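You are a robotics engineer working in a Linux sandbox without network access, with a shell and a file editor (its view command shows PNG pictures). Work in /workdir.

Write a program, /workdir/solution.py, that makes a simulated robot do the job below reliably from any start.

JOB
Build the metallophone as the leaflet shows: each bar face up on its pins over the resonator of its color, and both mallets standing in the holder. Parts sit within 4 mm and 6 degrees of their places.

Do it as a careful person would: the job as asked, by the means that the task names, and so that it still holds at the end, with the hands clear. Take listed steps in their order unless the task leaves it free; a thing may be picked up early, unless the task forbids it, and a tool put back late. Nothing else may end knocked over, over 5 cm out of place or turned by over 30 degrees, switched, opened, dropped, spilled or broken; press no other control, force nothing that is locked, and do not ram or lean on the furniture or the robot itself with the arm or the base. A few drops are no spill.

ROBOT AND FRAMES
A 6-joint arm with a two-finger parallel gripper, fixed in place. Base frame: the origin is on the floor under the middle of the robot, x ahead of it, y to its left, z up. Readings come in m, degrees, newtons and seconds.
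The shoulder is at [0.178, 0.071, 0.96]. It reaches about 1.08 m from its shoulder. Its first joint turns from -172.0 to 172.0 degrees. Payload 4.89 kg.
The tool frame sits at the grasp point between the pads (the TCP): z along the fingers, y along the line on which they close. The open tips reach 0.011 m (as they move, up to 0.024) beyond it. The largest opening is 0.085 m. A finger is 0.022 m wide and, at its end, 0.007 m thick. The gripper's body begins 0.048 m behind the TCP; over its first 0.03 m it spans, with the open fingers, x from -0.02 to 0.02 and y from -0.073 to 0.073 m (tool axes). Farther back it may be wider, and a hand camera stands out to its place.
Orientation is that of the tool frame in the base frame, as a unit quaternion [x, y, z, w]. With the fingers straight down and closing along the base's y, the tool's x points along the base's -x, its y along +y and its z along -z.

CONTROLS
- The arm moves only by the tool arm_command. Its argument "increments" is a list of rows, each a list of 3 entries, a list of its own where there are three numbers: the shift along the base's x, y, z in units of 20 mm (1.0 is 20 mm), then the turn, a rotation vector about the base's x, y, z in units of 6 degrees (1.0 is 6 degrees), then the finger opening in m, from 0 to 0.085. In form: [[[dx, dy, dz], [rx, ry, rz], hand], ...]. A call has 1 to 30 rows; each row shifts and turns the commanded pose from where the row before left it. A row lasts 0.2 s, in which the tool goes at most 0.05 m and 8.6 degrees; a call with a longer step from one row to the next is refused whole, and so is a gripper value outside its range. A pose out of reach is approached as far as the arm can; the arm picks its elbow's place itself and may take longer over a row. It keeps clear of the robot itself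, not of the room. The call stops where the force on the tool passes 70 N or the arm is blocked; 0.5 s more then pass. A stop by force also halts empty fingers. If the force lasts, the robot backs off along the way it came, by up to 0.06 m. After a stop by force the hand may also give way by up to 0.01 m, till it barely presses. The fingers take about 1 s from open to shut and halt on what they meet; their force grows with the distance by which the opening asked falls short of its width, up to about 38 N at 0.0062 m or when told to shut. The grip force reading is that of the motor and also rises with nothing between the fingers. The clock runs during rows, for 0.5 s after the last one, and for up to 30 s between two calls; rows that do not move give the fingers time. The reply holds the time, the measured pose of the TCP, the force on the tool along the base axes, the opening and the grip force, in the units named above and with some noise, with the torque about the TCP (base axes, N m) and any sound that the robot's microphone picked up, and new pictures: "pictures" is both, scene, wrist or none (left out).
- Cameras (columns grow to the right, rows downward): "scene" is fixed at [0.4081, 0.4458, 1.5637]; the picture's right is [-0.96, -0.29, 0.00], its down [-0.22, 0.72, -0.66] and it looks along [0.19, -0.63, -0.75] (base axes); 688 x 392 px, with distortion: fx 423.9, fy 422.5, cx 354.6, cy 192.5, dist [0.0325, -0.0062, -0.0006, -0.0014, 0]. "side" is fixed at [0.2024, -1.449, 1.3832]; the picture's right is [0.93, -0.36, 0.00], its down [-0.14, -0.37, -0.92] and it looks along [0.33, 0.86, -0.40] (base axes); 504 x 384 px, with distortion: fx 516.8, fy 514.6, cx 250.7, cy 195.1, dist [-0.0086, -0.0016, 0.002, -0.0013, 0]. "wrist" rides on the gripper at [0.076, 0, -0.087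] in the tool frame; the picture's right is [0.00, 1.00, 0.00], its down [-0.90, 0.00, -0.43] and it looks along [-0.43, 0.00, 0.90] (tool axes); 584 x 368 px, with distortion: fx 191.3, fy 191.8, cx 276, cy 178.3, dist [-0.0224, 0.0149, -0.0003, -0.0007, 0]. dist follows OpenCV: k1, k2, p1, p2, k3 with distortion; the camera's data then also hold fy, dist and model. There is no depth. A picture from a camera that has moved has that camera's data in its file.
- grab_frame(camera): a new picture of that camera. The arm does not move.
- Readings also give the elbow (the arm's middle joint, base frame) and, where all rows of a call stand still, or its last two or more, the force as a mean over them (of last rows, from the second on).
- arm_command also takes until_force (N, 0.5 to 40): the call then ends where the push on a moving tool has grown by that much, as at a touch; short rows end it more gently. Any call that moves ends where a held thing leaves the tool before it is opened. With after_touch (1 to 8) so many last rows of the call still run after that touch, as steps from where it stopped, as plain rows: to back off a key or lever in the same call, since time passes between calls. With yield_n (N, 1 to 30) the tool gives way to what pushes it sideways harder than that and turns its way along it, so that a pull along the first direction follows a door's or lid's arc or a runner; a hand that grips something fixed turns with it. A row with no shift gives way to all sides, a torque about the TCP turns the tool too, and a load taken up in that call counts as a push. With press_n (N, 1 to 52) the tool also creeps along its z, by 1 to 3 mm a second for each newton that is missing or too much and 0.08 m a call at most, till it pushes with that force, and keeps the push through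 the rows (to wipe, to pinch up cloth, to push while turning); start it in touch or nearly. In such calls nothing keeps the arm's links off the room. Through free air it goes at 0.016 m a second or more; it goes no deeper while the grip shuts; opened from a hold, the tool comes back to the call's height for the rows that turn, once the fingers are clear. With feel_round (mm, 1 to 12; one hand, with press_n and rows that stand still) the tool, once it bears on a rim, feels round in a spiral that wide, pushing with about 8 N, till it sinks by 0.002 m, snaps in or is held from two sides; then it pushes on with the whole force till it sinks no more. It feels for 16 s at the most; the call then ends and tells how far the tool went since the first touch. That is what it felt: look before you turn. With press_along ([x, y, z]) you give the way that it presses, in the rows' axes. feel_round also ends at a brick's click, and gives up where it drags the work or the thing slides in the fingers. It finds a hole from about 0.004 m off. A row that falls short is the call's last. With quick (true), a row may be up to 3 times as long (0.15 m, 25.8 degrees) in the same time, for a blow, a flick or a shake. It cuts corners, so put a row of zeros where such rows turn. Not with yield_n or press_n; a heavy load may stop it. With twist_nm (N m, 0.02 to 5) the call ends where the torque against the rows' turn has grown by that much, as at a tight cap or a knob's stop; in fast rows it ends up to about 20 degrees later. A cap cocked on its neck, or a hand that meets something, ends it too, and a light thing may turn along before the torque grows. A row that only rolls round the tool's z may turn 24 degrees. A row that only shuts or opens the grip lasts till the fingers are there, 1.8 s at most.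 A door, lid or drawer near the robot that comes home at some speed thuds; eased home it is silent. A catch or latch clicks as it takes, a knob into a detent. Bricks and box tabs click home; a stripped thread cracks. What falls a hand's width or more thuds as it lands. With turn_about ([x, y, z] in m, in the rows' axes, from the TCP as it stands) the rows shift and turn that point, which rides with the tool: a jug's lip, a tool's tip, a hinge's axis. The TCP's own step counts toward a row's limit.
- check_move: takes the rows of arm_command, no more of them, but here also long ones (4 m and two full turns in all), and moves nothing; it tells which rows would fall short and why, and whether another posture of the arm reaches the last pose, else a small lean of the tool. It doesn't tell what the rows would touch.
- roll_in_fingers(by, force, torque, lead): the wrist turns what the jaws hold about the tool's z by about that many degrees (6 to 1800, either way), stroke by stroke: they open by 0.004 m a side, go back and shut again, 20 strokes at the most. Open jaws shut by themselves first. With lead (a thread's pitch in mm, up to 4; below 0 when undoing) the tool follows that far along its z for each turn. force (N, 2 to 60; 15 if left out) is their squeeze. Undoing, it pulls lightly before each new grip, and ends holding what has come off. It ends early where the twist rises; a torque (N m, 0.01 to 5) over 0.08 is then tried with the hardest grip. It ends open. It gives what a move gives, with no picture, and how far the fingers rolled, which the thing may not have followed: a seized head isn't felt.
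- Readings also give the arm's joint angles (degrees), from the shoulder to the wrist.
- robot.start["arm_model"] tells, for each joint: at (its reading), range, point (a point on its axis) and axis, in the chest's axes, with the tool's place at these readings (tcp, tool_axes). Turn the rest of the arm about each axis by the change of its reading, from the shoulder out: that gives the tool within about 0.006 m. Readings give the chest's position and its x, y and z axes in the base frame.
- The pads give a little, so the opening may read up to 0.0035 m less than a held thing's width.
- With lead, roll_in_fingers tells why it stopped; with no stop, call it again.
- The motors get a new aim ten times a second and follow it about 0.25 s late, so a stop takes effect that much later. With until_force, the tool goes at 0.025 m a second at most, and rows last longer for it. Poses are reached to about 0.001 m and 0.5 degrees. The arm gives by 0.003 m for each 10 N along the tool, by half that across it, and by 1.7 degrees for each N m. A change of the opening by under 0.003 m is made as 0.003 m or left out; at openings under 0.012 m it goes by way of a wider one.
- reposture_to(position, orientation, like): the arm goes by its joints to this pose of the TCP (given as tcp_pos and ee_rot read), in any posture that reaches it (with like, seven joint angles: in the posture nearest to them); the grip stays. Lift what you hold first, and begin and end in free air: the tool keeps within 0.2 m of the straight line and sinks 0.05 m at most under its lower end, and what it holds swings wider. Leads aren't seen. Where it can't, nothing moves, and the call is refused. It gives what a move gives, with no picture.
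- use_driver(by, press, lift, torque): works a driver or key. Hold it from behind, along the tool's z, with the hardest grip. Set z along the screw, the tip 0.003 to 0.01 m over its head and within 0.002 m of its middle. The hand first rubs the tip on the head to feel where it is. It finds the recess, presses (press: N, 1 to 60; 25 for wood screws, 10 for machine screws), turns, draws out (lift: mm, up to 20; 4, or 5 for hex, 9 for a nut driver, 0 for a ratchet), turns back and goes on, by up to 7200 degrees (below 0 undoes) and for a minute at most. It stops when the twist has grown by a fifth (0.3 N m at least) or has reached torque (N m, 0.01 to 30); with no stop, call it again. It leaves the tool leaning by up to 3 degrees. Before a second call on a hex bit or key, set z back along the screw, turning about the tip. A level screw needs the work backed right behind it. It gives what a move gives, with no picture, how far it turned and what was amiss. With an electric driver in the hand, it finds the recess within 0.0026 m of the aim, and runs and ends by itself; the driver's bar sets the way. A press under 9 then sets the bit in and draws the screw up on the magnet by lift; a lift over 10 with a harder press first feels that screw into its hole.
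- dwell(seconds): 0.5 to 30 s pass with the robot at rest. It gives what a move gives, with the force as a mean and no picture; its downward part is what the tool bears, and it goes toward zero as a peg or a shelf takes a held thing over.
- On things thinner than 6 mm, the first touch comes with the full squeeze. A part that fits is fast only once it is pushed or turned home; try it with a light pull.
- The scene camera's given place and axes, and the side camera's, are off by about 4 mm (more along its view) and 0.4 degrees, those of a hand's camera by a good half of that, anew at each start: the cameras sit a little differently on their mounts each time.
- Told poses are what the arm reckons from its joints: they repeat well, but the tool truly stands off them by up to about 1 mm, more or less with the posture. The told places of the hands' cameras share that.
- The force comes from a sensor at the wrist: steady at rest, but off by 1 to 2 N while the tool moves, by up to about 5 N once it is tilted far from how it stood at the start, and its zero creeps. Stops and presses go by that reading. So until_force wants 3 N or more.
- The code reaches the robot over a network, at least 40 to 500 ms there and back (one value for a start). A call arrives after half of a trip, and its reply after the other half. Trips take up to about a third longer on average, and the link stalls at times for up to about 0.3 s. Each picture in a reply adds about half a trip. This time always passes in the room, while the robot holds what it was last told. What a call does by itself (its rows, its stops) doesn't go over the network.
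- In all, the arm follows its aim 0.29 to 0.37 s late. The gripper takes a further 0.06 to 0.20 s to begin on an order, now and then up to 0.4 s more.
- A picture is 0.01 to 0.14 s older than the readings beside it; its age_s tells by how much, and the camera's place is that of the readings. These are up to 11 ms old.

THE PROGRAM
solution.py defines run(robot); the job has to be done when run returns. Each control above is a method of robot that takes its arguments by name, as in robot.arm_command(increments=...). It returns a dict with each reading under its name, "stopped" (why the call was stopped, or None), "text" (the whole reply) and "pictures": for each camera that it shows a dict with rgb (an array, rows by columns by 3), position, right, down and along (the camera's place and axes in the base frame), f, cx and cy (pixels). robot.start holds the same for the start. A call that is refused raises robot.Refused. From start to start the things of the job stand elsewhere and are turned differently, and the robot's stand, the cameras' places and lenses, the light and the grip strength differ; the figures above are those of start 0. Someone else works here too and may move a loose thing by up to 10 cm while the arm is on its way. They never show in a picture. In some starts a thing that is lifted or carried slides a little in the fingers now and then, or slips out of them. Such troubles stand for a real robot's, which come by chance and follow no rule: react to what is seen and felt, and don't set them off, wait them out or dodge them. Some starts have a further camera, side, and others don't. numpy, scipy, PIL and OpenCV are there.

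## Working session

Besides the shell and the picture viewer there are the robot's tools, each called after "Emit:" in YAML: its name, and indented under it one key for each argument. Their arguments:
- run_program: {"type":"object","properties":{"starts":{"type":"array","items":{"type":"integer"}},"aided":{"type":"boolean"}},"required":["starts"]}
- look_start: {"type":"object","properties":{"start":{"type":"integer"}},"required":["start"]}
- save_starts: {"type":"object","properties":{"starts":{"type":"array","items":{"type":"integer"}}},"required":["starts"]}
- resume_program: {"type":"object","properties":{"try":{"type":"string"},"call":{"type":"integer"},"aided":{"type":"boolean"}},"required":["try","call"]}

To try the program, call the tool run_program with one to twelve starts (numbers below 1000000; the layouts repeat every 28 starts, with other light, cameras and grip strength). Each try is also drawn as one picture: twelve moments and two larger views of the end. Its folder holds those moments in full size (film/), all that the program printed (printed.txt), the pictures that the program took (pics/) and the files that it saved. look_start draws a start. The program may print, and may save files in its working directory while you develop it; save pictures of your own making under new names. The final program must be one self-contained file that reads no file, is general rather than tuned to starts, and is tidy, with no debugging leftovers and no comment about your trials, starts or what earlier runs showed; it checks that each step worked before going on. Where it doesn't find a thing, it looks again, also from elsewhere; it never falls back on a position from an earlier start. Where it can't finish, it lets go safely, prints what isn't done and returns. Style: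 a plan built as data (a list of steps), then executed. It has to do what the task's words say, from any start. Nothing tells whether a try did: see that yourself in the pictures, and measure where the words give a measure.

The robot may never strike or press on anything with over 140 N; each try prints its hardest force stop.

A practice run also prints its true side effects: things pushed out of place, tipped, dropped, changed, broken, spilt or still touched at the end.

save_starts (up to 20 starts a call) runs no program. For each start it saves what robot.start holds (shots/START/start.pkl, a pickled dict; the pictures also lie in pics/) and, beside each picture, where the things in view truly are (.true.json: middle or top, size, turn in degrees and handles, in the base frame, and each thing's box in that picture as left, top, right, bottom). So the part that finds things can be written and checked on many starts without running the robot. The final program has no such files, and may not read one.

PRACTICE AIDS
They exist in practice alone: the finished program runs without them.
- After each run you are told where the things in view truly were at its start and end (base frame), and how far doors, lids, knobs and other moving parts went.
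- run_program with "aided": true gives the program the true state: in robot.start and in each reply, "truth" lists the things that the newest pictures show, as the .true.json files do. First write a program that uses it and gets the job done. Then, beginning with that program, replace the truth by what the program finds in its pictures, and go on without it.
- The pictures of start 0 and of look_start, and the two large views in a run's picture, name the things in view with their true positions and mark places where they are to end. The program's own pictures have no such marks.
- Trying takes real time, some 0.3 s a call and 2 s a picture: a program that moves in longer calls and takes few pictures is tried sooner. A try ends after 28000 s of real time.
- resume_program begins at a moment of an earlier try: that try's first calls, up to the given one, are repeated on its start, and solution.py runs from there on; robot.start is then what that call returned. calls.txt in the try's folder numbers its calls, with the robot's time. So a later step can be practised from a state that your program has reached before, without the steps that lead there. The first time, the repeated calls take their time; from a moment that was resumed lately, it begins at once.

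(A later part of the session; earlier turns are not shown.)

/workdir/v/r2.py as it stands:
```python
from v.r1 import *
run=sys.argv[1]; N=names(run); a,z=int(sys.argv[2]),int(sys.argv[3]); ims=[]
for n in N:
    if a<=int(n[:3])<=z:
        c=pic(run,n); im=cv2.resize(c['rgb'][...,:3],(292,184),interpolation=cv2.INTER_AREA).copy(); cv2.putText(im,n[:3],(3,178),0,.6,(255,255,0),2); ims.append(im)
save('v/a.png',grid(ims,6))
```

```bash
cd /workdir; export OMP_NUM_THREADS=1 PYTHONPATH=$PYTHONPATH:/workdir; cat v/r1.py; ls runs/036_start28015/pics | grep png | cut -c1-3 | tr '\n' ' '; python v/r2.py 036_start28015 140 260
```

```text
# replay of a final-build run's survey from its pics/ folder
from dev import *
import sys,json,dev,time,os
from PIL import Image
def pic(run,name):
    c=json.load(open(f'runs/{run}/pics/{name}.json')); c['rgb']=np.array(Image.open(f'runs/{run}/pics/{name}.png').convert('RGB')); return c
def names(run): return sorted(f[:-4] for f in os.listdir(f'runs/{run}/pics') if f.endswith('wrist.png'))
def newbench(): return Bench([*map(Tube,range(8)),Rail(1),Rail(-1),*map(Bar,range(8)),Mallet(1),Mallet(-1)])
if __name__=='__main__':
    def d(w,*a):
        if w in('find','refined','calibrated') and (w!='find' or len(a)<3 or a[1]<.66 or 'white' in a[0]): print('  ',w,*a,flush=True)
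    dev.dbg=d
    run=sys.argv[1]; N=names(run); mount=np.eye(4); b=newbench()
    V=[View(pic(run,n),mount,OPEN) for n in N[1:16]]
    room=[View(pic(run,f'000_{c}')) for c in('scene','side') if os.path.exists(f'runs/{run}/pics/000_{c}.png')]
    print(b.find_fixtures(V[:4]+room), b.refine_fixtures(V))
    b.find_missing(V,LIKELY); b.calibrate(V)
    pickle.dump(dict(poses={t.name:t.pose for t in b.things()},level=b.level,mount=mount),open(f'v/{run}.pkl','wb'))
    w=b.parts[7]; print(w.pose,w.lead)
    save('v/a.png',grid([draw(v,[w],b.things(),s=1,mask=False) for v in V],4))
000 000 000 002 005 007 010 013 015 018 020 023 025 028 030 033 037 040 042 045 050 052 057 060 065 067 072 074 080 082 087 089 094 096 101 103 108 110 115 117 122 124 129 131 135 138 142 144 149 151 162 165 169 171 176 178 182 184 189 191 195 198 202 205 209 211 213 216 218 220 222 224 226 228 230 233 236 238 240 243 245 247 249 252 258 260 262 264 267 269 271 273 275 277 279 281 283 287 289 291 294 296 298 300 304 313 315 317 320 329 331 333 336 338 340 342 344 346 348 350 352 355 357 359 362 364 366 368 375 377 379 381 383 385 387 389 391 393 396 398 401 403 405 408 410 412 414 418 420 422 426 429 431 433 435 437 439 441 443 445 449 451 453 455 457 459 461 466 468 470 472 474 476 478 480 482 484 486 488 490 494 496 498 500 502 504 507 511 513 515 518 520 522 524 526 528 530 532 534 536 540 542 544 546 548 550 553 562 564 566 568 577 579 582 584 586 588 590 592 594 596 598 600 603 605 607 610 612 614 616 620 622 624 626 628 630 632 634 636 638 640 643 646 648 650 652 654 656 658 668 670 672 674 683 685 687 689 691 693 695 697 699 702 704 706 709 711 713 715 717 719 721 725 727 729 732 734 736 738 740 742 744 746 748 751 753 755 757 759 761 764 773 775 777 779 788 790 792 794 796 798 800 802 804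 806 808 811 814 816 818 820 822 824 826 
```

View /workdir/v/a.png

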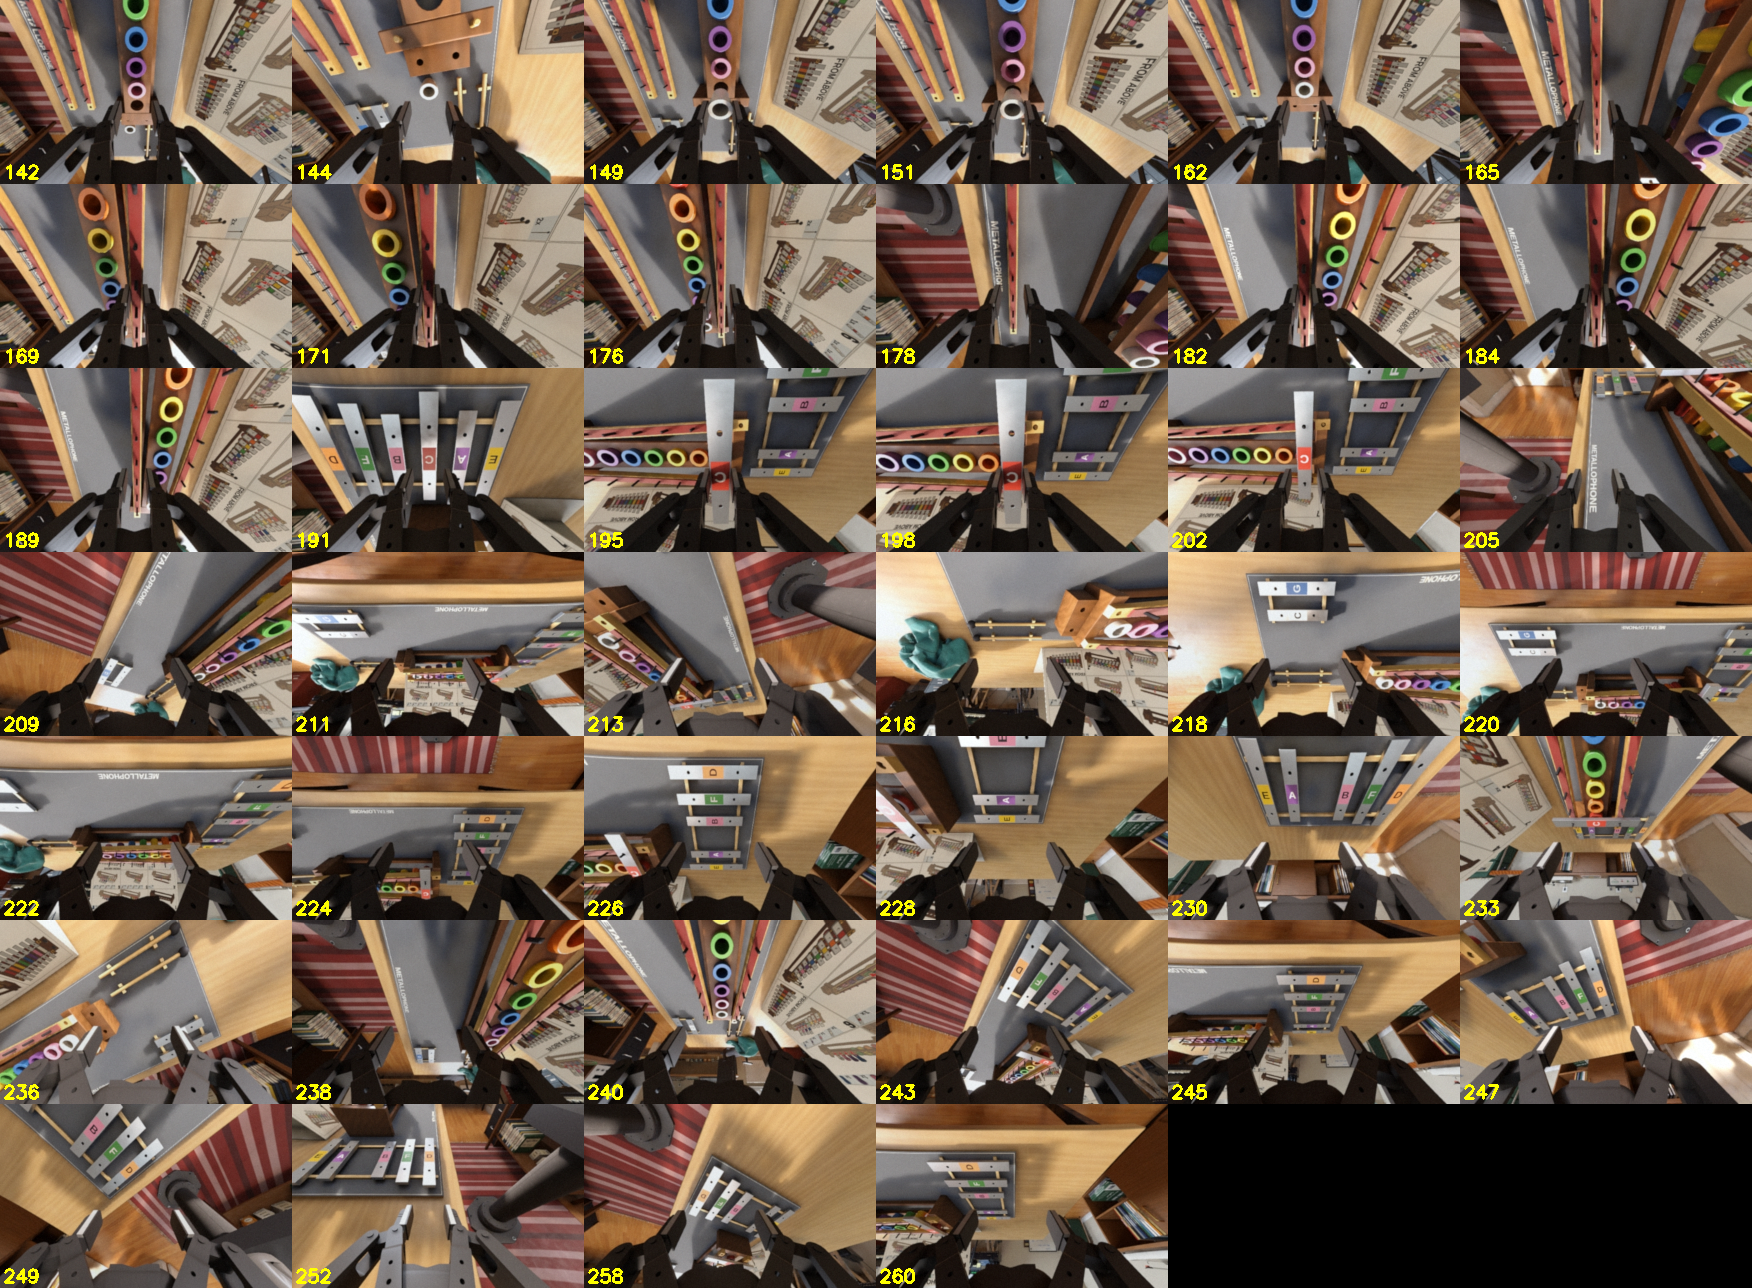

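```bash
cd /workdir && export OMP_NUM_THREADS=1 PYTHONPATH=$PYTHONPATH:/workdir; python v/r2.py 036_start28015 252 380; cp v/a.png v/b.png; sed -n 228,300p runs/036_start28015/calls.txt | awk '{printf "%s:%s ",$1,$2}'; (time python v/r1.py 036_start28015) 2>&1 | tail -30
```

```text
228:633.7 229:657.7 230:658.6 231:660.1 232:661.1 233:663.4 234:664.3 235:666.1 236:667.1 237:668.9 238:669.8 239:672.0 240:673.0 241:674.6 242:675.5 243:678.9 244:679.9 245:682.2 246:683.2 247:690.0 248:693.0 249:693.9 250:698.3 251:699.2 252:701.0 253:702.0 254:734.9 255:735.9 256:738.5 257:739.4 258:742.2 259:743.2 260:746.0 261:746.9 262:783.7 263:785.6 264:786.6 265:790.0 266:791.8 267:798.5 268:799.9 269:804.8 270:806.2 271:807.3 272:809.7 273:810.6 274:813.2 275:814.1 276:817.0 277:817.9 278:839.8 279:840.8 280:844.0 281:845.5 282:852.3 283:854.7 284:859.6 285:861.0 286:862.1 287:867.0 288:868.0 289:870.7 290:871.6 291:874.4 292:875.4 293:896.2 294:897.2 295:898.6 296:899.5 297:901.7 298:902.7 299:904.5 300:905.4    find yellow resonator 0.6 [ -21.7 -435.3   30.5] 0.0 0
   find pink resonator 0.58 [-185.  -233.8   20.6] 0.0 0
   find white resonator 0.67 [ -22.  -254.5   19.1] 0.0 0
   find D bar 0.51 [-213.   -18.8    5. ] 180.0 1
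   find orange resonator 0.63 [ -90.9 -264.4   35.3] 0.0 1
   find yellow resonator 0.62 [ -21.7 -435.2   30.5] 0.0 1
   find pink resonator 0.58 [-185.  -233.8   20.6] 0.0 1
   find D bar 0.51 [-213.   -26.8    4.9] 180.0 3
   find orange resonator 0.63 [ -90.9 -264.4   35.3] 0.0 3
   find yellow resonator 0.62 [ -21.7 -435.2   30.5] 0.0 3
   find pink resonator 0.57 [-185.  -233.8   20.6] 0.0 3
   find D bar 0.52 [-213.   -25.4    5. ] 180.0 2
   find orange resonator 0.63 [ -90.9 -264.4   35.3] 0.0 2
   find yellow resonator 0.62 [ -21.7 -435.2   30.5] 0.0 2
   find pink resonator 0.58 [-185.  -233.8   20.6] 0.0 2
   find D bar 0.52 [-213.   -24.2    5.1] 180.0 3
   find orange resonator 0.63 [ -90.9 -264.4   35.3] 0.0 3
   find yellow resonator 0.63 [ -21.7 -435.2   30.5] 0.0 3
   find pink resonator 0.58 [-185.  -233.8   20.6] 0.0 3
   find D bar 0.52 [-213.   -24.1    5.1] 180.0 1
   find D bar 0.52 [-213.   -24.1    5.1] 180.0 2
   calibrated [ 2.74 -0.76  2.95  0.09 -0.09  0.14] [ 0.7988 -0.2027  0.7491]
[[ 0.7457  0.6663  0.      0.7768]
 [-0.6663  0.7457  0.0001 -0.4572]
 [ 0.     -0.0001  1.      0.7869]
 [ 0.      0.      0.      1.    ]] None

real	3m21.038s
user	3m17.855s
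sys	0m3.111s
```

View /workdir/v/b.png

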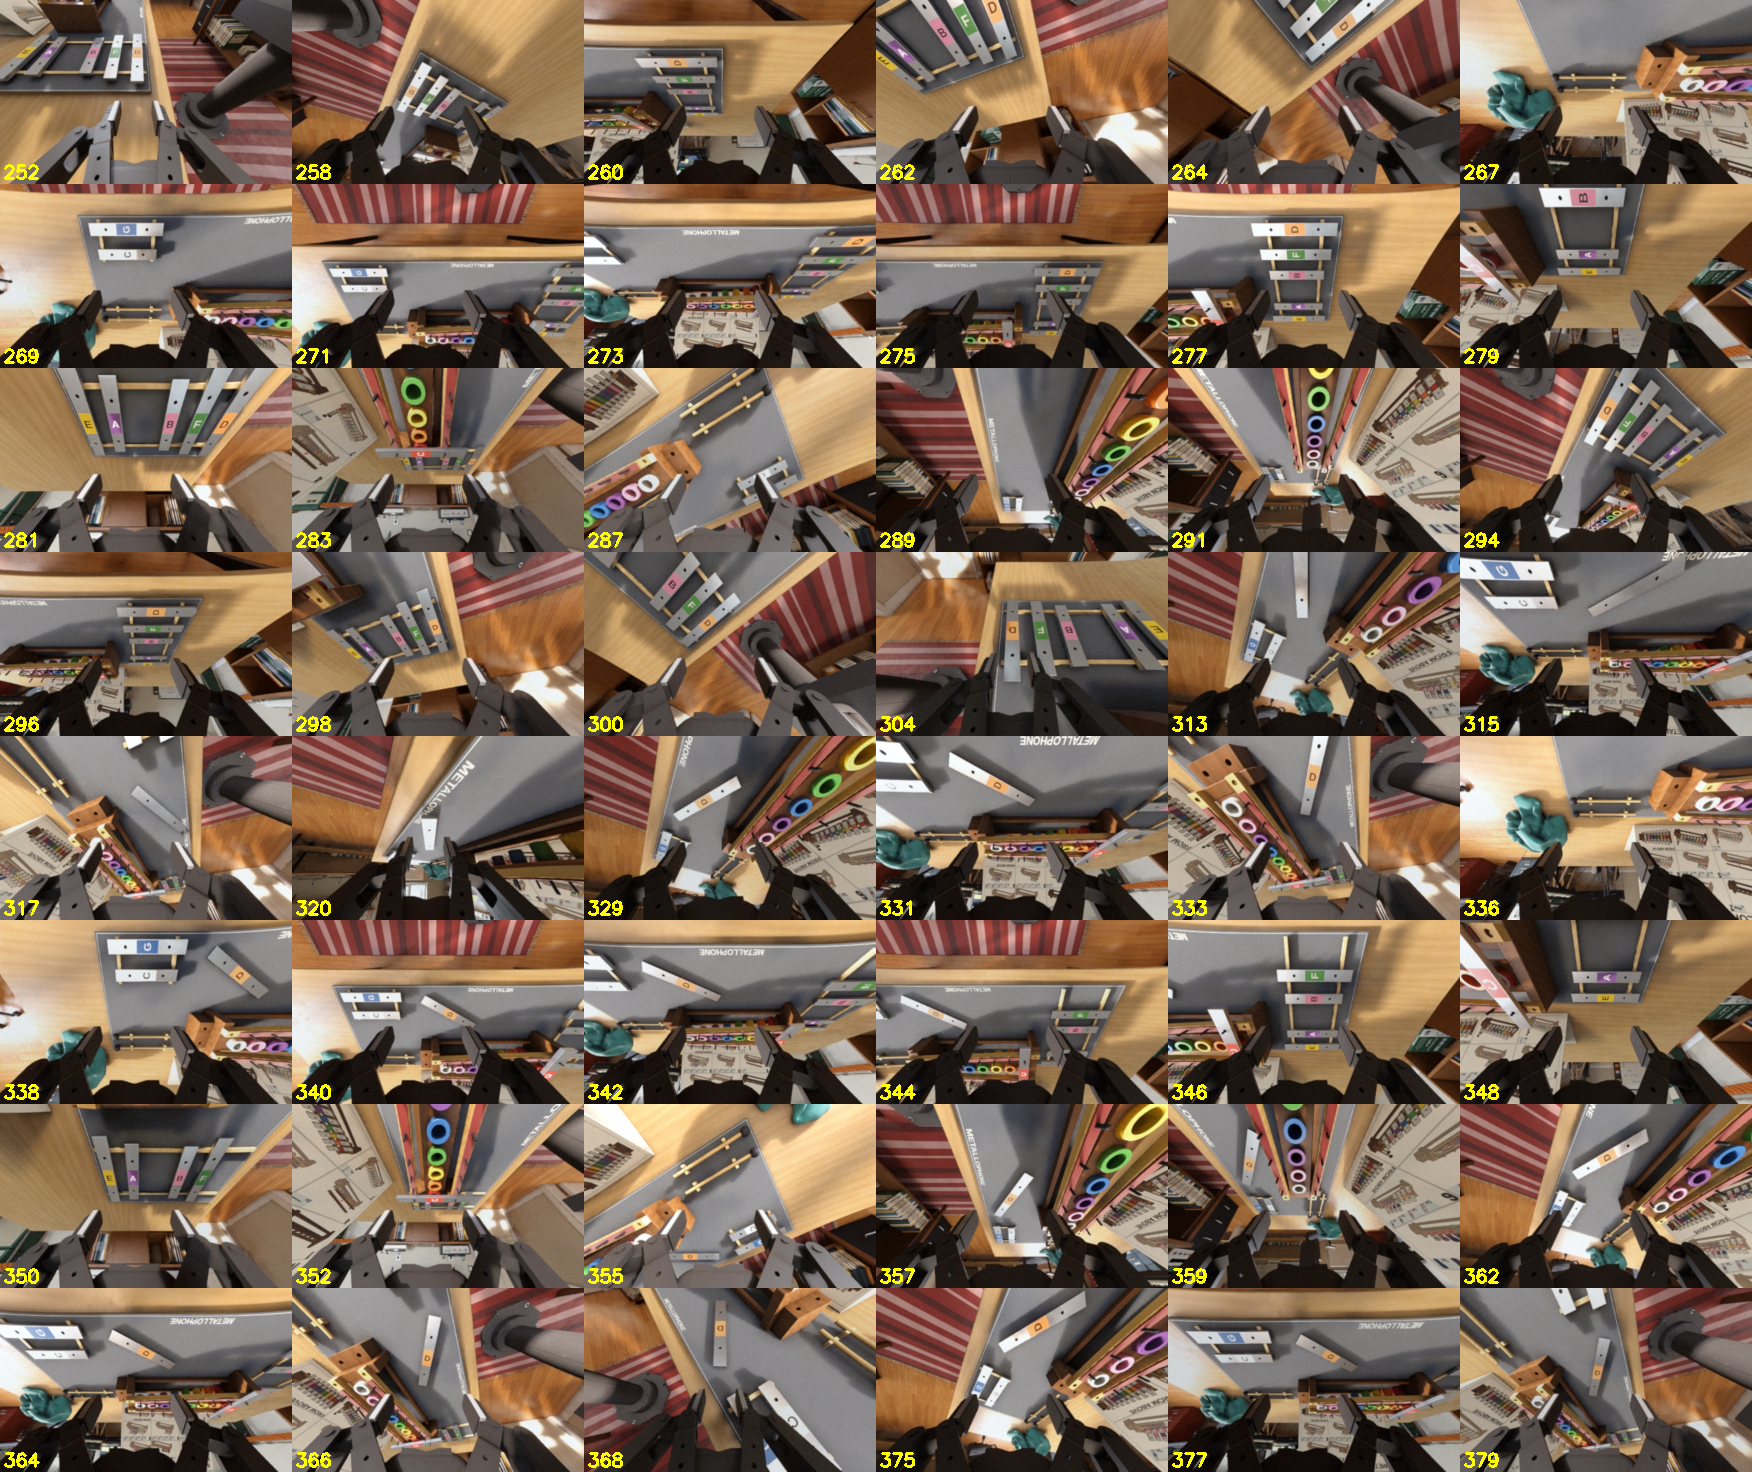

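```bash
cd /workdir && cat src/e_find.py
```

```text
# ---------------------------------------------------------------- finding things

def rate(shape, poses, views, others, blur):
    """How well the pictures' edges (to within blur) and colours bear out each of these poses, from 0 to 1."""
    if len(poses) > 3000:
        return np.concatenate([rate(shape, some, views, others, blur) for some in np.array_split(poses, 2)])
    stride = max(1, (len(shape.edges) + len(shape.flanks)) // (24 if blur > 4 * MM else 70)) | 1
    back, totals = inverse(poses), np.zeros((1 + len(shape.colours), 2, len(poses)))
    probes = apply(poses, shape.bounds[0] + np.outer((0, -0.6, 0.6), shape.bounds[1]))
    screens = [other for other in others if isinstance(other, Frame)]
    for view in views:
        eye = view.pose[:3, 3]
        seen = in_sight(view, None, probes.reshape(-1, 3), screens).reshape(-1, 3).mean(1, keepdims=True)
        some = np.flatnonzero(seen)
        scale = view.focal[0] / np.linalg.norm(probes[some, :1] - eye, axis=2)
        eyes = apply(back[some], [eye])[:, 0]
        edges = shape.outline(eyes, stride)
        pixels = view.project(apply(poses[some], edges.places))
        along = view.project(apply(poses[some], edges.places + 1e-4 * edges.tangents)) - pixels
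        gaps = view.gaps(pixels, along) / np.maximum(blur * scale, 1.3)
        cues = [(1 / (1 + gaps ** 2), edges.weights * view.shows(pixels))]
        for colour, (spots, face, unseen) in shape.colours.items():
            pixels = view.project(apply(poses[some], spots))
            likeness = np.where((eyes @ face < 0)[:, None], unseen, view.likeness[colour][view.cells(pixels)])
            cues.append((likeness, view.shows(pixels)))
        for total, (values, weights) in zip(totals, cues):
            weights = weights * scale * seen[some]
            total[:, some] += np.mean(weights * values, 1), weights.mean(1)
    shares = totals[:, 0] / (totals[:, 1] + 150)
    return shares[0] * (0.2 + 0.8 * shares[1:].min(0))


def lowest(shape, poses):
    return np.min(poses[..., 2, :3] @ shape.skin.T, -1) + poses[..., 2, 3]


def edge_rays(view):
    """The rays to the ends of the straight edges that this view shows."""
    return view.segments[view.shows(view.project(apply(view.pose, view.segments.mean(1))))] @ view.pose[:3, :3].T


def long_edges(shape, stance):
    """Points on the edges that run along the shape's length."""
    places, tangents = np.hsplit(np.r_[shape.edges[:, :6], shape.flanks[:, :6]], 2)
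    return places[np.abs(tangents @ stance[0]) > 0.999]


def along_edges(shape, stance, views, levels, random, count):
    """Poses, with the underside between these levels, that lay a long edge onto a straight edge of a picture."""
    segments = [edge_rays(view) for view in views]
    rays = np.concatenate(segments)
    eyes = np.concatenate([np.tile(view.pose[:3, 3], (len(some), 1)) for view, some in zip(views, segments)])
    places = random.choice(long_edges(shape, stance), 6 * count) @ stance.T
    heights = random.uniform(*levels, len(places)) + places[:, 2] - lowest(shape, pose(rotation=stance))
    pick = random.integers(len(rays), size=len(places))
    rays, eyes = rays[pick], eyes[pick, None]
    ends = eyes + rays * (heights[:, None, None] - eyes[..., 2:]) / np.minimum(rays[..., 2:], -0.1)
    run = (ends[:, 1] - ends[:, 0]) * random.choice((-1, 1), (len(ends), 1))
    length = np.linalg.norm(run, axis=1) / shape.bounds[1].max()
    keep = (length < 2.1) & (length > random.uniform(0.1, 0.8, len(run))) & (rays[..., 2].max(1) < -0.1)
    yaw = axes_from(Z, run[keep])
    return pose(ends[keep].mean(1) - (yaw @ places[keep, :, None])[..., 0], yaw @ stance)[:count]


def raised_lines(views, region, level, others, random):
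    """The ends of straight edges above this level that several views show, and that belong to no known thing."""
    low, high = np.transpose(region)
    eyes, rays, lines = [view.pose[:3, 3] for view in views], [unit(edge_rays(view)) for view in views], []
    for a, b in random.permutation(list(permutations(range(len(views)), 2)))[:24]:
        normals, run = np.cross(rays[b][:, 0], rays[b][:, 1]), rays[b][:, 1] - rays[b][:, 0]
        depths = np.swapaxes((eyes[b] - eyes[a]) @ normals.T / (rays[a] @ normals.T + 1e-12), 1, 2)
        ends = eyes[a] + np.clip(depths, 0, 2)[..., None] * rays[a][:, None]
        ruler = run / np.sum(run ** 2, 1)[:, None]
        shares = np.sort(np.sum((unit(ends - eyes[b]) - rays[b][:, :1]) * ruler[:, None], 3))
        shared = np.diff(np.clip(shares, 0, 1))[..., 0] > 0.4 * np.maximum(np.diff(shares)[..., 0], 1)
        inside = np.all((ends > low) & (ends < high), (2, 3))
        lines.append(ends[shared & inside & (ends[..., 2].max(2) > level + 12 * MM)])
    lines = np.concatenate(lines + [np.zeros((0, 2, 3))])
    points = np.linspace(lines[:, 0], lines[:, 1], 7, axis=1)
    unknown = np.all([other.distance(points, 4 * MM) > 2.5 * MM for other in others], 0)
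    hits, seen = np.zeros((2, len(lines)))
    for view in views:
        pixels = view.project(points)
        gaps, shown = view.gaps(pixels, pixels[:, -1:] - pixels[:, :1]), view.shows(pixels)
        hits, seen = hits + np.mean(shown * unknown / (1 + (gaps / 1.3) ** 2), 1), seen + shown.mean(1)
    lengths = np.minimum(np.linalg.norm(lines[:, 1] - lines[:, 0], axis=1), 0.08)
    return lines[np.argsort(-hits / (seen + 1.5) * lengths ** 0.3)[:150]]


def along_lines(shape, stance, lines, random):
    """Poses that lay a long edge onto one of these lines in space, most of them not rolled far out of the stance."""
    lines = np.repeat(lines, 50, 0)
    run = unit(lines[:, 1] - lines[:, 0]) * random.choice((-1, 1), (len(lines), 1))
    rolls = turn(X, 12 * random.standard_t(2, len(lines)))
    rotations = axes_from(np.cross(run, np.cross(Z, run)), run) @ rolls @ stance
    places = random.choice(long_edges(shape, stance), len(lines))
    return pose(lines.mean(1) - (rotations @ places[..., None])[..., 0], rotations)


def tube_guesses(shape, views, region, levels, others, random, upright):
    """Poses of a tube that stands or, unless upright, lies or leans, where the pictures show most of its colour."""
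    grid = np.array(list(product(*(np.arange(low, high, 5 * MM) for low, high in region[:2]), [0])))
    groups, kept = [pose(grid)], []
    if not upright:
        props = np.concatenate([apply(other.pose, other.shape.surface(random, 6000)) for other in others])
        props = random.permutation(props[(props[:, 2] > levels[0] + 15 * MM) & (props[:, 2] < levels[0] + 80 * MM)])
        leaning = turn(Z, random.uniform(0, 360, 40000)) @ turn(X, random.uniform(25, 100, 40000))
        lying = along_edges(shape, turn(Y, 90), views, levels, random, 12000)
        groups += [pose(grid[::2], turn(X, 180)),
                   pose(np.resize(props, (40000, 3)) + random.normal(0, 8 * MM, (40000, 3)), leaning),
                   pose(np.tile(grid, (3, 1)), turn(Z, random.uniform(0, 360, 3 * len(grid))) @ turn(Y, 85)),
                   lying @ pose(np.outer(random.normal(0, 12 * MM, len(lying)), Y))]
    (colour, (spots, *_)), = shape.colours.items()
    for poses in groups:
        poses = shifted(poses, np.outer(random.uniform(*levels, len(poses)) - lowest(shape, poses), Z))
        poses = poses[possible(shape, poses, region, others)]
        pixels = [view.project(apply(poses, spots[::5])) for view in views]
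        shares = [np.sum(view.likeness[colour][view.cells(at)] * view.shows(at), 1) for view, at in zip(views, pixels)]
        seen = [np.sum(view.shows(at), 1) for view, at in zip(views, pixels)]
        kept.append(poses[np.argsort(-np.sum(shares, 0) / (np.sum(seen, 0) + 2))[:8000 if colour == 'white' else 1500]])
    return np.concatenate(kept)


def possible(shape, poses, region, others, closely=False):
    """Which poses lie in the region and cut into none of the other things."""
    low, high = np.transpose(region)
    points = apply(poses, shape.core if closely else shape.core[::len(shape.core) // 6])
    good = np.all((points.mean(1) > low) & (points.mean(1) < high), 1) & (points[..., 2].min(1) > low[2])
    for other in others:
        depth = other.distance(points[good], 4 * MM)
        good[good] = np.mean(depth < -1 * MM, 1) < (0.08 if closely else 0.3)
    return good


def best_apart(shape, poses, apart, count, crowd=np.inf):
    """The first of these poses, leaving out those that nearly repeat an earlier one or have a crowd of them nearby."""
    middle, half = shape.bounds
    marks = apply(poses, middle + np.outer((-1, 1), half * (half == half.max())))
    kept, left, neighbours = [], np.ones(len(poses), bool), np.zeros(len(poses))
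    while left.any() and len(kept) < count:
        kept.append(left.argmax())
        gaps = np.linalg.norm(marks - marks[kept[-1]], axis=2).max(1)
        neighbours += gaps < 0.08
        left &= (gaps >= apart) & (neighbours < crowd)
    return poses[kept]


def support(body, views, others):
    """How well the pictures' edges confirm the body where it is, from 0 to 1."""
    share, count = agreement(body, views, others)
    return share * count / (count + 15)


def quality(body, views, others):
    """The same, counting its colours and its letter too, and less for a part that would hang in the air."""
    shares = []
    for colour, (spots, face, _) in body.shape.colours.items():
        points = apply(body.pose, spots)
        values = [view.likeness[colour][view.cells(view.project(points[in_sight(view, body, points, others)]))]
                  for view in views if (view.pose[:3, 3] - points[0]) @ body.pose[:3, :3] @ face >= 0]
        shares += [np.mean(np.concatenate(values + [[0.3]]))] if 3 * len(values) >= len(views) else []
    skin = apply(body.pose, body.shape.skin)
    afloat = isinstance(body, Part) and all(skin[:, 2].min() > other.pose[2, 3] + 12 * MM if isinstance(other, Mat)
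                                            else other.distance(skin).min() > 8 * MM for other in others)
    score = support(body, views, others) * min(0.45 + 0.75 * min(shares, default=0.3), 1) * (0.75 if afloat else 1)
    if body.letter:
        matches, sizes = zip(*[letter_in(view, body.letter, body.pose) for view in views])
        score *= 1.25 if np.max(matches) > 0.65 else 0.7 if max(sizes) > 14 else 0.9
    return score


def letter_in(view, letter, face):
    """How well the view shows this letter on a bar's face at this pose, upright and upside down, and how large."""
    glyph = np.zeros((90, 90), np.uint8)
    cv2.putText(glyph, letter, (10, 75), cv2.FONT_HERSHEY_SIMPLEX, 2.5, 255, 10)
    left, top, width, height = cv2.boundingRect(glyph)
    glyph = np.pad(cv2.resize(glyph[top:top + height, left:left + width], (27, 31)), ((5, 5), (7, 7)))
    glyph = cv2.GaussianBlur(np.float32(glyph), (0, 0), 1.5).ravel()
    pixels = view.project(apply(face, MM * np.array(list(product(*[np.linspace(10, -10, 41)] * 2, [0])))))
    area = np.linalg.det(pixels[[40, -41]] - pixels[0]) * view.shows(pixels).all()
    patch = sample(view.rgb, pixels).mean(1)
    matches = np.abs(unit(np.array([glyph, glyph[::-1]]) - glyph.mean()) @ unit(patch - patch.mean()))
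    return matches * (area > 50), np.sqrt(max(area, 0))


def read_letter(bar, views):
    """Turn the bar's pose over, and end for end, to suit what the views show of its letter."""
    doubt = 0
    for view, (side, face) in product(views, ((-1, bar.pose), (1, bar.pose @ Bar.OVER))):
        matches, size = letter_in(view, bar.letter, face)
        doubt += side * (int(matches.max() > 0.6) - int(matches.max() < 0.45 and size > 24))
    if doubt > 0:
        bar.pose = bar.pose @ Bar.OVER
    if sum(letter_in(view, bar.letter, bar.pose)[0] ** 4 @ (1, -1) for view in views) < 0:
        bar.pose = bar.pose @ pose(rotation=turn(Z, 180))


def levelled(body, stances=None):
    """The body's pose laid exactly into the stance that it is nearest to; None if it is near none."""
    now, ups = body.pose[2, :3], np.array(stances or body.stances)[:, 2]
    if body.rolls:
        ups = np.c_[np.outer(np.hypot(ups[:, 0], ups[:, 1]), unit(now[:2])), ups[:, 2]]
    up = ups[np.argmax(ups @ now)]
    rotation = body.pose[:3, :3] @ turn(unit(np.cross(up, now)), angle(up, now))
    return pose(body.middle - rotation @ body.shape.bounds[0], rotation) if angle(up, now) < 20 else None


def lies_flat(body):
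    return levelled(body) is not None and angle(body.pose[2, :3], levelled(body)[2, :3]) < 0.5


def fit_level(body, views, others, reaches, rise):
    """Fit a body that stays level, and whose height may be off by rise (mm)."""
    body.pose = levelled(body)
    fit({body: spreads((5, 5, rise), (0.02, 0.02, 8))}, views, others, reaches, pivots={body: body.room_axes})


def search(body, poses, views, region, others, random, lead=None, broad=False):
    """Refine these guesses of the body's pose and move it to the best of them and the lead; gives its quality there.

    A broad search follows only a few guesses in each neighbourhood, so that no look-alike can draw them all.
    """
    shape, (middle, half) = body.shape, body.shape.bounds
    levers = np.sqrt(half @ half - half ** 2)
    for blur, count in ((7 * MM, 60), (5 * MM, 30), (3.5 * MM, 16), (2.5 * MM, 8), (1.5 * MM, 4)):
        poses = poses[possible(shape, poses, region, others)]
        poses = poses[np.argsort(-rate(shape, poses, views, others, blur))[:5000 if broad else 800]]
        poses = poses[possible(shape, poses, region, others, True)]
        best = best_apart(shape, poses, 2.5 * blur, count, count / 15 if broad else count)
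        poses = np.repeat(best, 2400 // count, 0)
        steps = random.normal(0, 0.7 * blur, (len(poses), 6)) * (random.random((len(poses), 6)) < 0.5)
        steps[::3, 3:] = random.normal(0, 5 * blur, steps[::3, 3:].shape)  # some leap into quite another attitude
        turns = turn(unit(steps[:, 3:] / levers), np.degrees(np.linalg.norm(steps[:, 3:] / levers, axis=1)))
        shifts = steps[:, :3] * np.where(half > 3 * levers, 3, 1)
        poses = np.r_[best, poses @ pose(middle + shifts - turns @ middle, turns)]
    results = [(0.0, body.pose)]
    for view in views:
        view.leave_out([])
    starts = [*best, *[lead] * (lead is not None)]
    for _ in range(2):  # the second round tries the best pose's look-alikes
        for body.pose in starts:
            fit({body: spreads(5, 8)}, views, others, (4, 2.5, 2))
            trials = [(quality(body, views, others), body.pose)]
            if levelled(body) is not None:
                fit_level(body, views, others, (3, 2), 5)
                trials.append((1.1 * quality(body, views, others), body.pose))
            results += [trial for trial in trials if possible(shape, trial[1][None], region, others, True)[0]]
        score, body.pose = max(results, key=lambda result: result[0])
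        starts = body.pose @ pose(body.repeats) if score else []
    return score
```

```bash
cd /workdir && export OMP_NUM_THREADS=1 PYTHONPATH=$PYTHONPATH:/workdir; sed -n 1,140p src/d_*.py; grep -n -A42 "^class Bar" src/c_parts.py; cat dev.py
```

```text
# ---------------------------------------------------------------- pictures and edge fitting

# name: (hue, its tolerance, range of saturation, range of value)
COLOURS = {'red': (5, 9, (0.42, 2), (0.12, 2)), 'orange': (23, 9, (0.52, 2), (0.2, 2)),
           'yellow': (53, 17, (0.4, 2), (0.2, 2)), 'green': (109, 25, (0.22, 2), (0.06, 2)),
           'blue': (217, 20, (0.25, 2), (0.08, 2)), 'purple': (288, 28, (0.18, 2), (0.06, 2)),
           'pink': (338, 18, (0.14, 0.58), (0.2, 2)), 'white': (0, 999, (-1, 0.2), (0.5, 2)),
           'maple': (38, 22, (0.15, 0.7), (0.25, 2)), 'walnut': (24, 11, (0.2, 0.75), (0.1, 0.85)),
           'black': (0, 999, (-1, 2), (-1, 0.33)), 'grey': (0, 999, (-1, 0.3), (0.15, 0.75)),
           'metal': (0, 999, (-1, 0.22), (0.25, 2))}


def blot(mask, pixels):
    hull = cv2.convexHull(np.round(pixels).astype(np.int32))
    cv2.fillConvexPoly(mask, hull, 0)
    cv2.polylines(mask, [hull], True, 0, 4)


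class View:
    """A picture with its camera. For the hand's camera, mount is how far it sits off its told place."""

    def __init__(self, picture, mount=None, opening=None):
        self.rgb = np.asarray(picture['rgb'], np.float32)
        axes = np.array([picture['right'], picture['down'], picture['along']], float).T
        self.told = pose(picture['position'], Rotation.from_matrix(axes).as_matrix())
        self.focal = np.array([picture['f'], picture.get('fy', picture['f'])])
        self.centre = np.array([picture['cx'], picture['cy']])
        self.dist = np.array(picture.get('dist', np.zeros(5)), float)
        self.mount, self.slack = mount, np.eye(4)
        self.clear = np.zeros(self.rgb.shape[:2], np.uint8)
        self.clear[3:-3, 3:-3] = 1
        for corners in [] if opening is None else hand_blocks(opening):
            local = apply(inverse(HAND_CAMERA @ self.mount), corners)
            blot(self.clear, local[:, :2] / np.maximum(local[:, 2:], 5 * MM) * self.focal + self.centre)
        self.free = self.clear

    def leave_out(self, bodies):
        """From now on, ignore what these bodies cover as well as what the hand covers."""
        self.free = self.clear.copy()
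        for body in bodies:
            pixels = self.project(apply(body.pose, body.shape.skin))
            if self.shows(pixels).any():
                blot(self.free, pixels[np.abs(pixels - self.centre).max(1) < 450])

    @property
    def pose(self):
        return self.told @ self.slack if self.mount is None else self.told @ self.slack @ self.mount

    def project(self, points):
        """Pixels of these points; far outside the picture for those that the lens cannot see."""
        T = self.pose
        local = (points - T[:3, 3]) @ T[:3, :3]
        depth = np.maximum(local[..., 2], 1e-4)
        x, y = np.clip(local[..., 0] / depth, -9, 9), np.clip(local[..., 1] / depth, -9, 9)
        k1, k2, p1, p2, k3 = self.dist
        square = x * x + y * y
        bounded = np.minimum(square, 4)
        gain = 1 + bounded * (k1 + bounded * (k2 + bounded * k3))
        u = x * gain + 2 * p1 * x * y + p2 * (square + 2 * x * x)
        v = y * gain + 2 * p2 * x * y + p1 * (square + 2 * y * y)
        return np.where(local[..., 2:] > 1e-3, np.stack([u, v], -1) * self.focal + self.centre, -999.0)

    def cells(self, pixels):
        height, width = self.free.shape
        return (np.clip(pixels[..., 1] + 0.5, 0, height - 1).astype(int),
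                np.clip(pixels[..., 0] + 0.5, 0, width - 1).astype(int))

    def shows(self, pixels):
        return self.free[self.cells(pixels)] > 0

    @cached_property
    def likeness(self):
        """For each named colour, how well each pixel matches it, with the picture's greys made neutral."""
        pixels = self.rgb[self.clear > 0] + 1
        top = pixels.max(1)
        greys = np.r_[pixels[(pixels.min(1) > 0.7 * top) & (top > 50) & (top < 235)], np.ones((99, 3))]
        cast = np.median(greys / greys.mean(1, keepdims=True), 0)
        hue, saturation, value = cv2.split(cv2.cvtColor((self.rgb / cast / 255).astype(np.float32), cv2.COLOR_RGB2HSV))

        def within(amount, low, high):
            return np.clip(np.minimum(amount - low, high - amount) / 0.12 + 0.5, 0, 1)

        glare = 0.3 * (self.rgb.max(2) > 250)
        return {name: np.maximum(np.exp(-(((hue - middle + 180) % 360 - 180) / width) ** 4)
                                 * within(saturation, *saturations) * within(value, *values), glare).astype(np.float16)
                for name, (middle, width, saturations, values) in COLOURS.items()}

    @cached_property
    def edge_gaps(self):
        """For eight directions, how many pixels it is to the nearest edge that runs that way."""
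        smooth = cv2.GaussianBlur(self.rgb, (0, 0), 0.7)
        du, dv = cv2.Sobel(smooth, cv2.CV_32F, 1, 0), cv2.Sobel(smooth, cv2.CV_32F, 0, 1)
        edges = cv2.Canny(du.astype(np.int16), dv.astype(np.int16), 25, 50, L2gradient=True) * self.clear > 0
        doubled = np.arctan2(-2 * np.sum(du * dv, 2), np.sum(dv * dv - du * du, 2))
        blanks = [np.uint8(~edges | (np.cos(doubled - k * np.pi / 4) < 0.75)) for k in range(8)]
        return np.array([cv2.distanceTransform(blank, cv2.DIST_L2, 3) for blank in blanks])

    def gaps(self, pixels, along):
        """How far it is from these pixels to the nearest edge that runs along these directions."""
        ways = np.round(np.arctan2(along[..., 1], along[..., 0]) * 8 / np.pi).astype(int) % 8
        return self.edge_gaps[(ways, *self.cells(pixels))]

    @cached_property
    def segments(self):
        """The straight edges in the picture, each as the rays to its two ends in the camera's axes."""
        channels = np.clip(self.rgb[..., ::2], 0, 255).astype(np.uint8)
        found = [cv2.createLineSegmentDetector().detect(channel)[0] for channel in cv2.split(channels)]
        ends = np.concatenate([lines for lines in found if lines is not None] + [np.zeros((1, 1, 4))]).reshape(-1, 2, 2)
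        lens = np.array([[self.focal[0], 0, self.centre[0]], [0, self.focal[1], self.centre[1]], [0, 0, 1]])
        flat = cv2.undistortPoints(ends.reshape(-1, 1, 2), lens, self.dist).reshape(-1, 2, 2)
        return np.dstack([flat, np.ones((len(flat), 2))])[np.linalg.norm(ends[:, 0] - ends[:, 1], axis=1) > 18]


def sample(image, pixels):
    """The image's values at these pixels, interpolated."""
    flat = pixels.reshape(-1, 2).astype(np.float32)
    padded = np.pad(flat, ((0, -len(flat) % 256 + 256), (0, 0))).reshape(-1, 256, 2)
    values = cv2.remap(image, padded, None, cv2.INTER_LINEAR, borderMode=cv2.BORDER_REPLICATE)
    return values.reshape(-1, *image.shape[2:])[:len(flat)].reshape(pixels.shape[:-1] + image.shape[2:])


def in_sight(view, body, points, others):
    """Which of these points of the body the view shows, with none of the others in front of them."""
    seen = view.shows(view.project(points))
    for other in others:
        if seen.any() and other is not body and other.pose is not None:
            seen[seen] = ~other.hides(view.pose[:3, 3], points[seen], 0.3 * MM)
    return seen


def visible_edges(view, body, others):
    """The body's edge points that this view shows, in the body's own frame."""
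    eye = apply(inverse(body.pose), [view.pose[:3, 3]])[0]
    edges = body.shape.outline(eye)
    seen = (edges.weights > 0) & in_sight(view, body, apply(body.pose, edges.places), others)
    seen[seen] = ~body.shape.hides(eye, edges.places[seen], 0.15 * MM)
    return Outline(*(column[seen] for column in edges))


Match = namedtuple('Match', 'points normals targets weights found')
112:class Bar(Part):
113-    """A tone bar along x, with its origin in the middle of its face and the top of its letter toward x.
114-
115-    To turn it face up, the leaning hand takes it by one end, turns over, and stands it aslant on the other end.
116-    """
117-
118-    OVER = pose((0, 0, -BAR_THICKNESS * MM), turn(X, 180))  # the other side up, in the same place
119-    stances = [np.eye(3), turn(X, 180), turn(X, 90), turn(X, -90)]
120-    rests, leans = stances[:2], [np.eye(3), turn(X, 55), *turn(Y, np.arange(30, 61, 10))]
121-
122-    def __init__(self, index):
123-        colour, note, semitone = NOTES[index]
124-        shape, half = Shape(), 99.5 / 2 ** (semitone / 24)
125-        shape.box((-half, half), (-13, 13), (-BAR_THICKNESS, 0))
126-        for end in (-1, 1):
127-            shape.circle((end * rail_x(HOLE_ROW[index]), 0, 0), 2.7, tone=-1)
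128-            shape.circle((end * rail_x(HOLE_ROW[index]), 0, -BAR_THICKNESS), 2.7, -Z, tone=-1)
129-            shape.line((end * 22, -13, 0), (end * 22, 13, 0))
130-        shape.paint(colour, (-18, -14, 14, 18), (-8, 8), [0], Z, 0.45)
131-        shape.paint('metal', (-18, -6, 6, 18), (-8, 8), [-BAR_THICKNESS], -Z)
132-
133-        def across(x, tilt, depth, cost, stops):
134-            return grip((x, 0, 11 * sin(abs(tilt)) - depth), tilted(tilt), 26, 0, 2,
135-                        cost + abs(BAR_THICKNESS - depth) / 3, stops)
136-
137-        grips = [across(x, tilt, depth, abs(x) / 12, 0)
138-                 for x in (0, -12, 12) for tilt in (0, -12, 12) for depth in (8, 5.5)]
139-        grips += [across(share * (half - 22), tilt, 7, AWKWARD + abs(share), 1)  # if it slopes or is partly covered
140-                  for share in (0, -0.5, 0.5, -1, 1) for tilt in (0, -25, 25, -40, 40, -55, 55)]
141-        grips += [grip((x, 0, -4), turn(X, roll) @ DOWN, 26, 13 * sin(abs(roll)) - 4 * cos(roll) + bite, 2,
142-                       AWKWARD + (5 - bite) / 2 + abs(x) / 20, 1)  # by its edges, if it leans sideways
143-                  for x in (0, -20, 20) for roll in np.outer((-1, 1), range(15, 46, 5)).flat for bite in (2, 3.5, 5)]
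144-        grips += [grip((x, 13, -4), turn(X, -90) @ tilted(tilt), BAR_THICKNESS, 11, 2, AWKWARD + abs(x) / 30, 1)
145-                  for x in (0, -40, 40) for tilt in (0, -30, 30)]  # by its faces, if it stands on its edge
146-        grips += [hold._replace(tools=self.OVER @ hold.tools, stops=1 + (hold.width > 0.02)) for hold in grips]
147-        turning = [across(np.sign(tilt) * (22 - half), tilt, 7, 0, 1) for tilt in (-65, -60, -55, -50, -45, 30, 35)]
148-        grips += [hold._replace(tools=self.OVER @ hold.tools) for hold in turning]
149-        seat = pose((0, HOLE_ROW[index] * MM, (FRAME_TOP + FELT_TOP + BAR_THICKNESS) * MM))
150-        super().__init__(f'{note} bar', shape, seat, PIN_TOP - FELT_TOP, grips,
151-                         [(end * rail_x(HOLE_ROW[index]), 0, -BAR_THICKNESS) for end in (-1, 1)])
152-        self.letter = note[-1]
153-
154-
import glob,pickle,numpy as np,cv2,re
from lib import *
def dbg(*a): pass
for f in sorted(glob.glob('src/*.py')):
    exec(compile(open(f).read(),f,'exec'))
np.set_printoptions(precision=4,suppress=True,linewidth=160)
def shots(run): return {re.sub(r'.*shot_\d+_|\.pkl','',f):pickle.load(open(f,'rb')) for f in sorted(glob.glob(f'runs/{run}/shot_*.pkl'))}
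def draw(view,bodies,others=None,s=2,crop=None,mask=True):
    im=view.rgb.copy()
    if mask: im[view.free==0]=im[view.free==0]*.6+[0,0,90]
    im=big(im.clip(0,255).astype(np.uint8),s)
    for b in bodies:
        if b.pose is None: continue
        e=visible_edges(view,b,others if others is not None else bodies)
        for u,v in view.project(apply(b.pose,e.places)):
            cv2.circle(im,(int(((u+.5)*s-.5)*8),int(((v+.5)*s-.5)*8)),int(4*s*.9),(0,255,255),-1,cv2.LINE_AA,3)
    if crop: x0,y0,x1,y1=[int(c*s) for c in crop]; im=im[y0:y1,x0:x1]
    return im
def mmdeg(T): return np.round(step_of(T) * [1e3, 1e3, 1e3, 57.296, 57.296, 57.296], 2)
def nominal(F,n):
    parts=[*map(Tube,range(8)),Rail(1),Rail(-1),*map(Bar,range(8)),Mallet(1),Mallet(-1)]
    b=Bench(parts); b.frame.pose=pose(F); b.level=F[2]
    for p in parts[:n]: p.pose=b.seat_of(p); p.seated=True
    return b
def shot(run,n):
    c=pickle.load(open(f'runs/{run}/shot_{n:03d}_{n}.pkl','rb')); v=View(c,c['mount'],c['w']); v.tool=v.told@inverse(HAND_CAMERA); return v

def state(run,n):
    """bench as it was just before picture n"""
    c=pickle.load(open(f'runs/{run}/shot_{n:03d}_{n}.pkl','rb')); s=c['state']
    b=Bench([*map(Tube,range(8)),Rail(1),Rail(-1),*map(Bar,range(8)),Mallet(1),Mallet(-1)]); b.level=s['level']
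    for t in [b.frame,b.mat,b.leaflet]+b.parts: t.pose=s['poses'].get(t.name)
    for p in b.parts: p.seated=p.name in s['seated']
    v=shot(run,n); b.part=next((p for p in b.parts if p.name==s['part']),None); b.in_hand=s['in_hand']
    if b.in_hand is not None: b.part.pose=v.tool@b.in_hand
    return b,v
```

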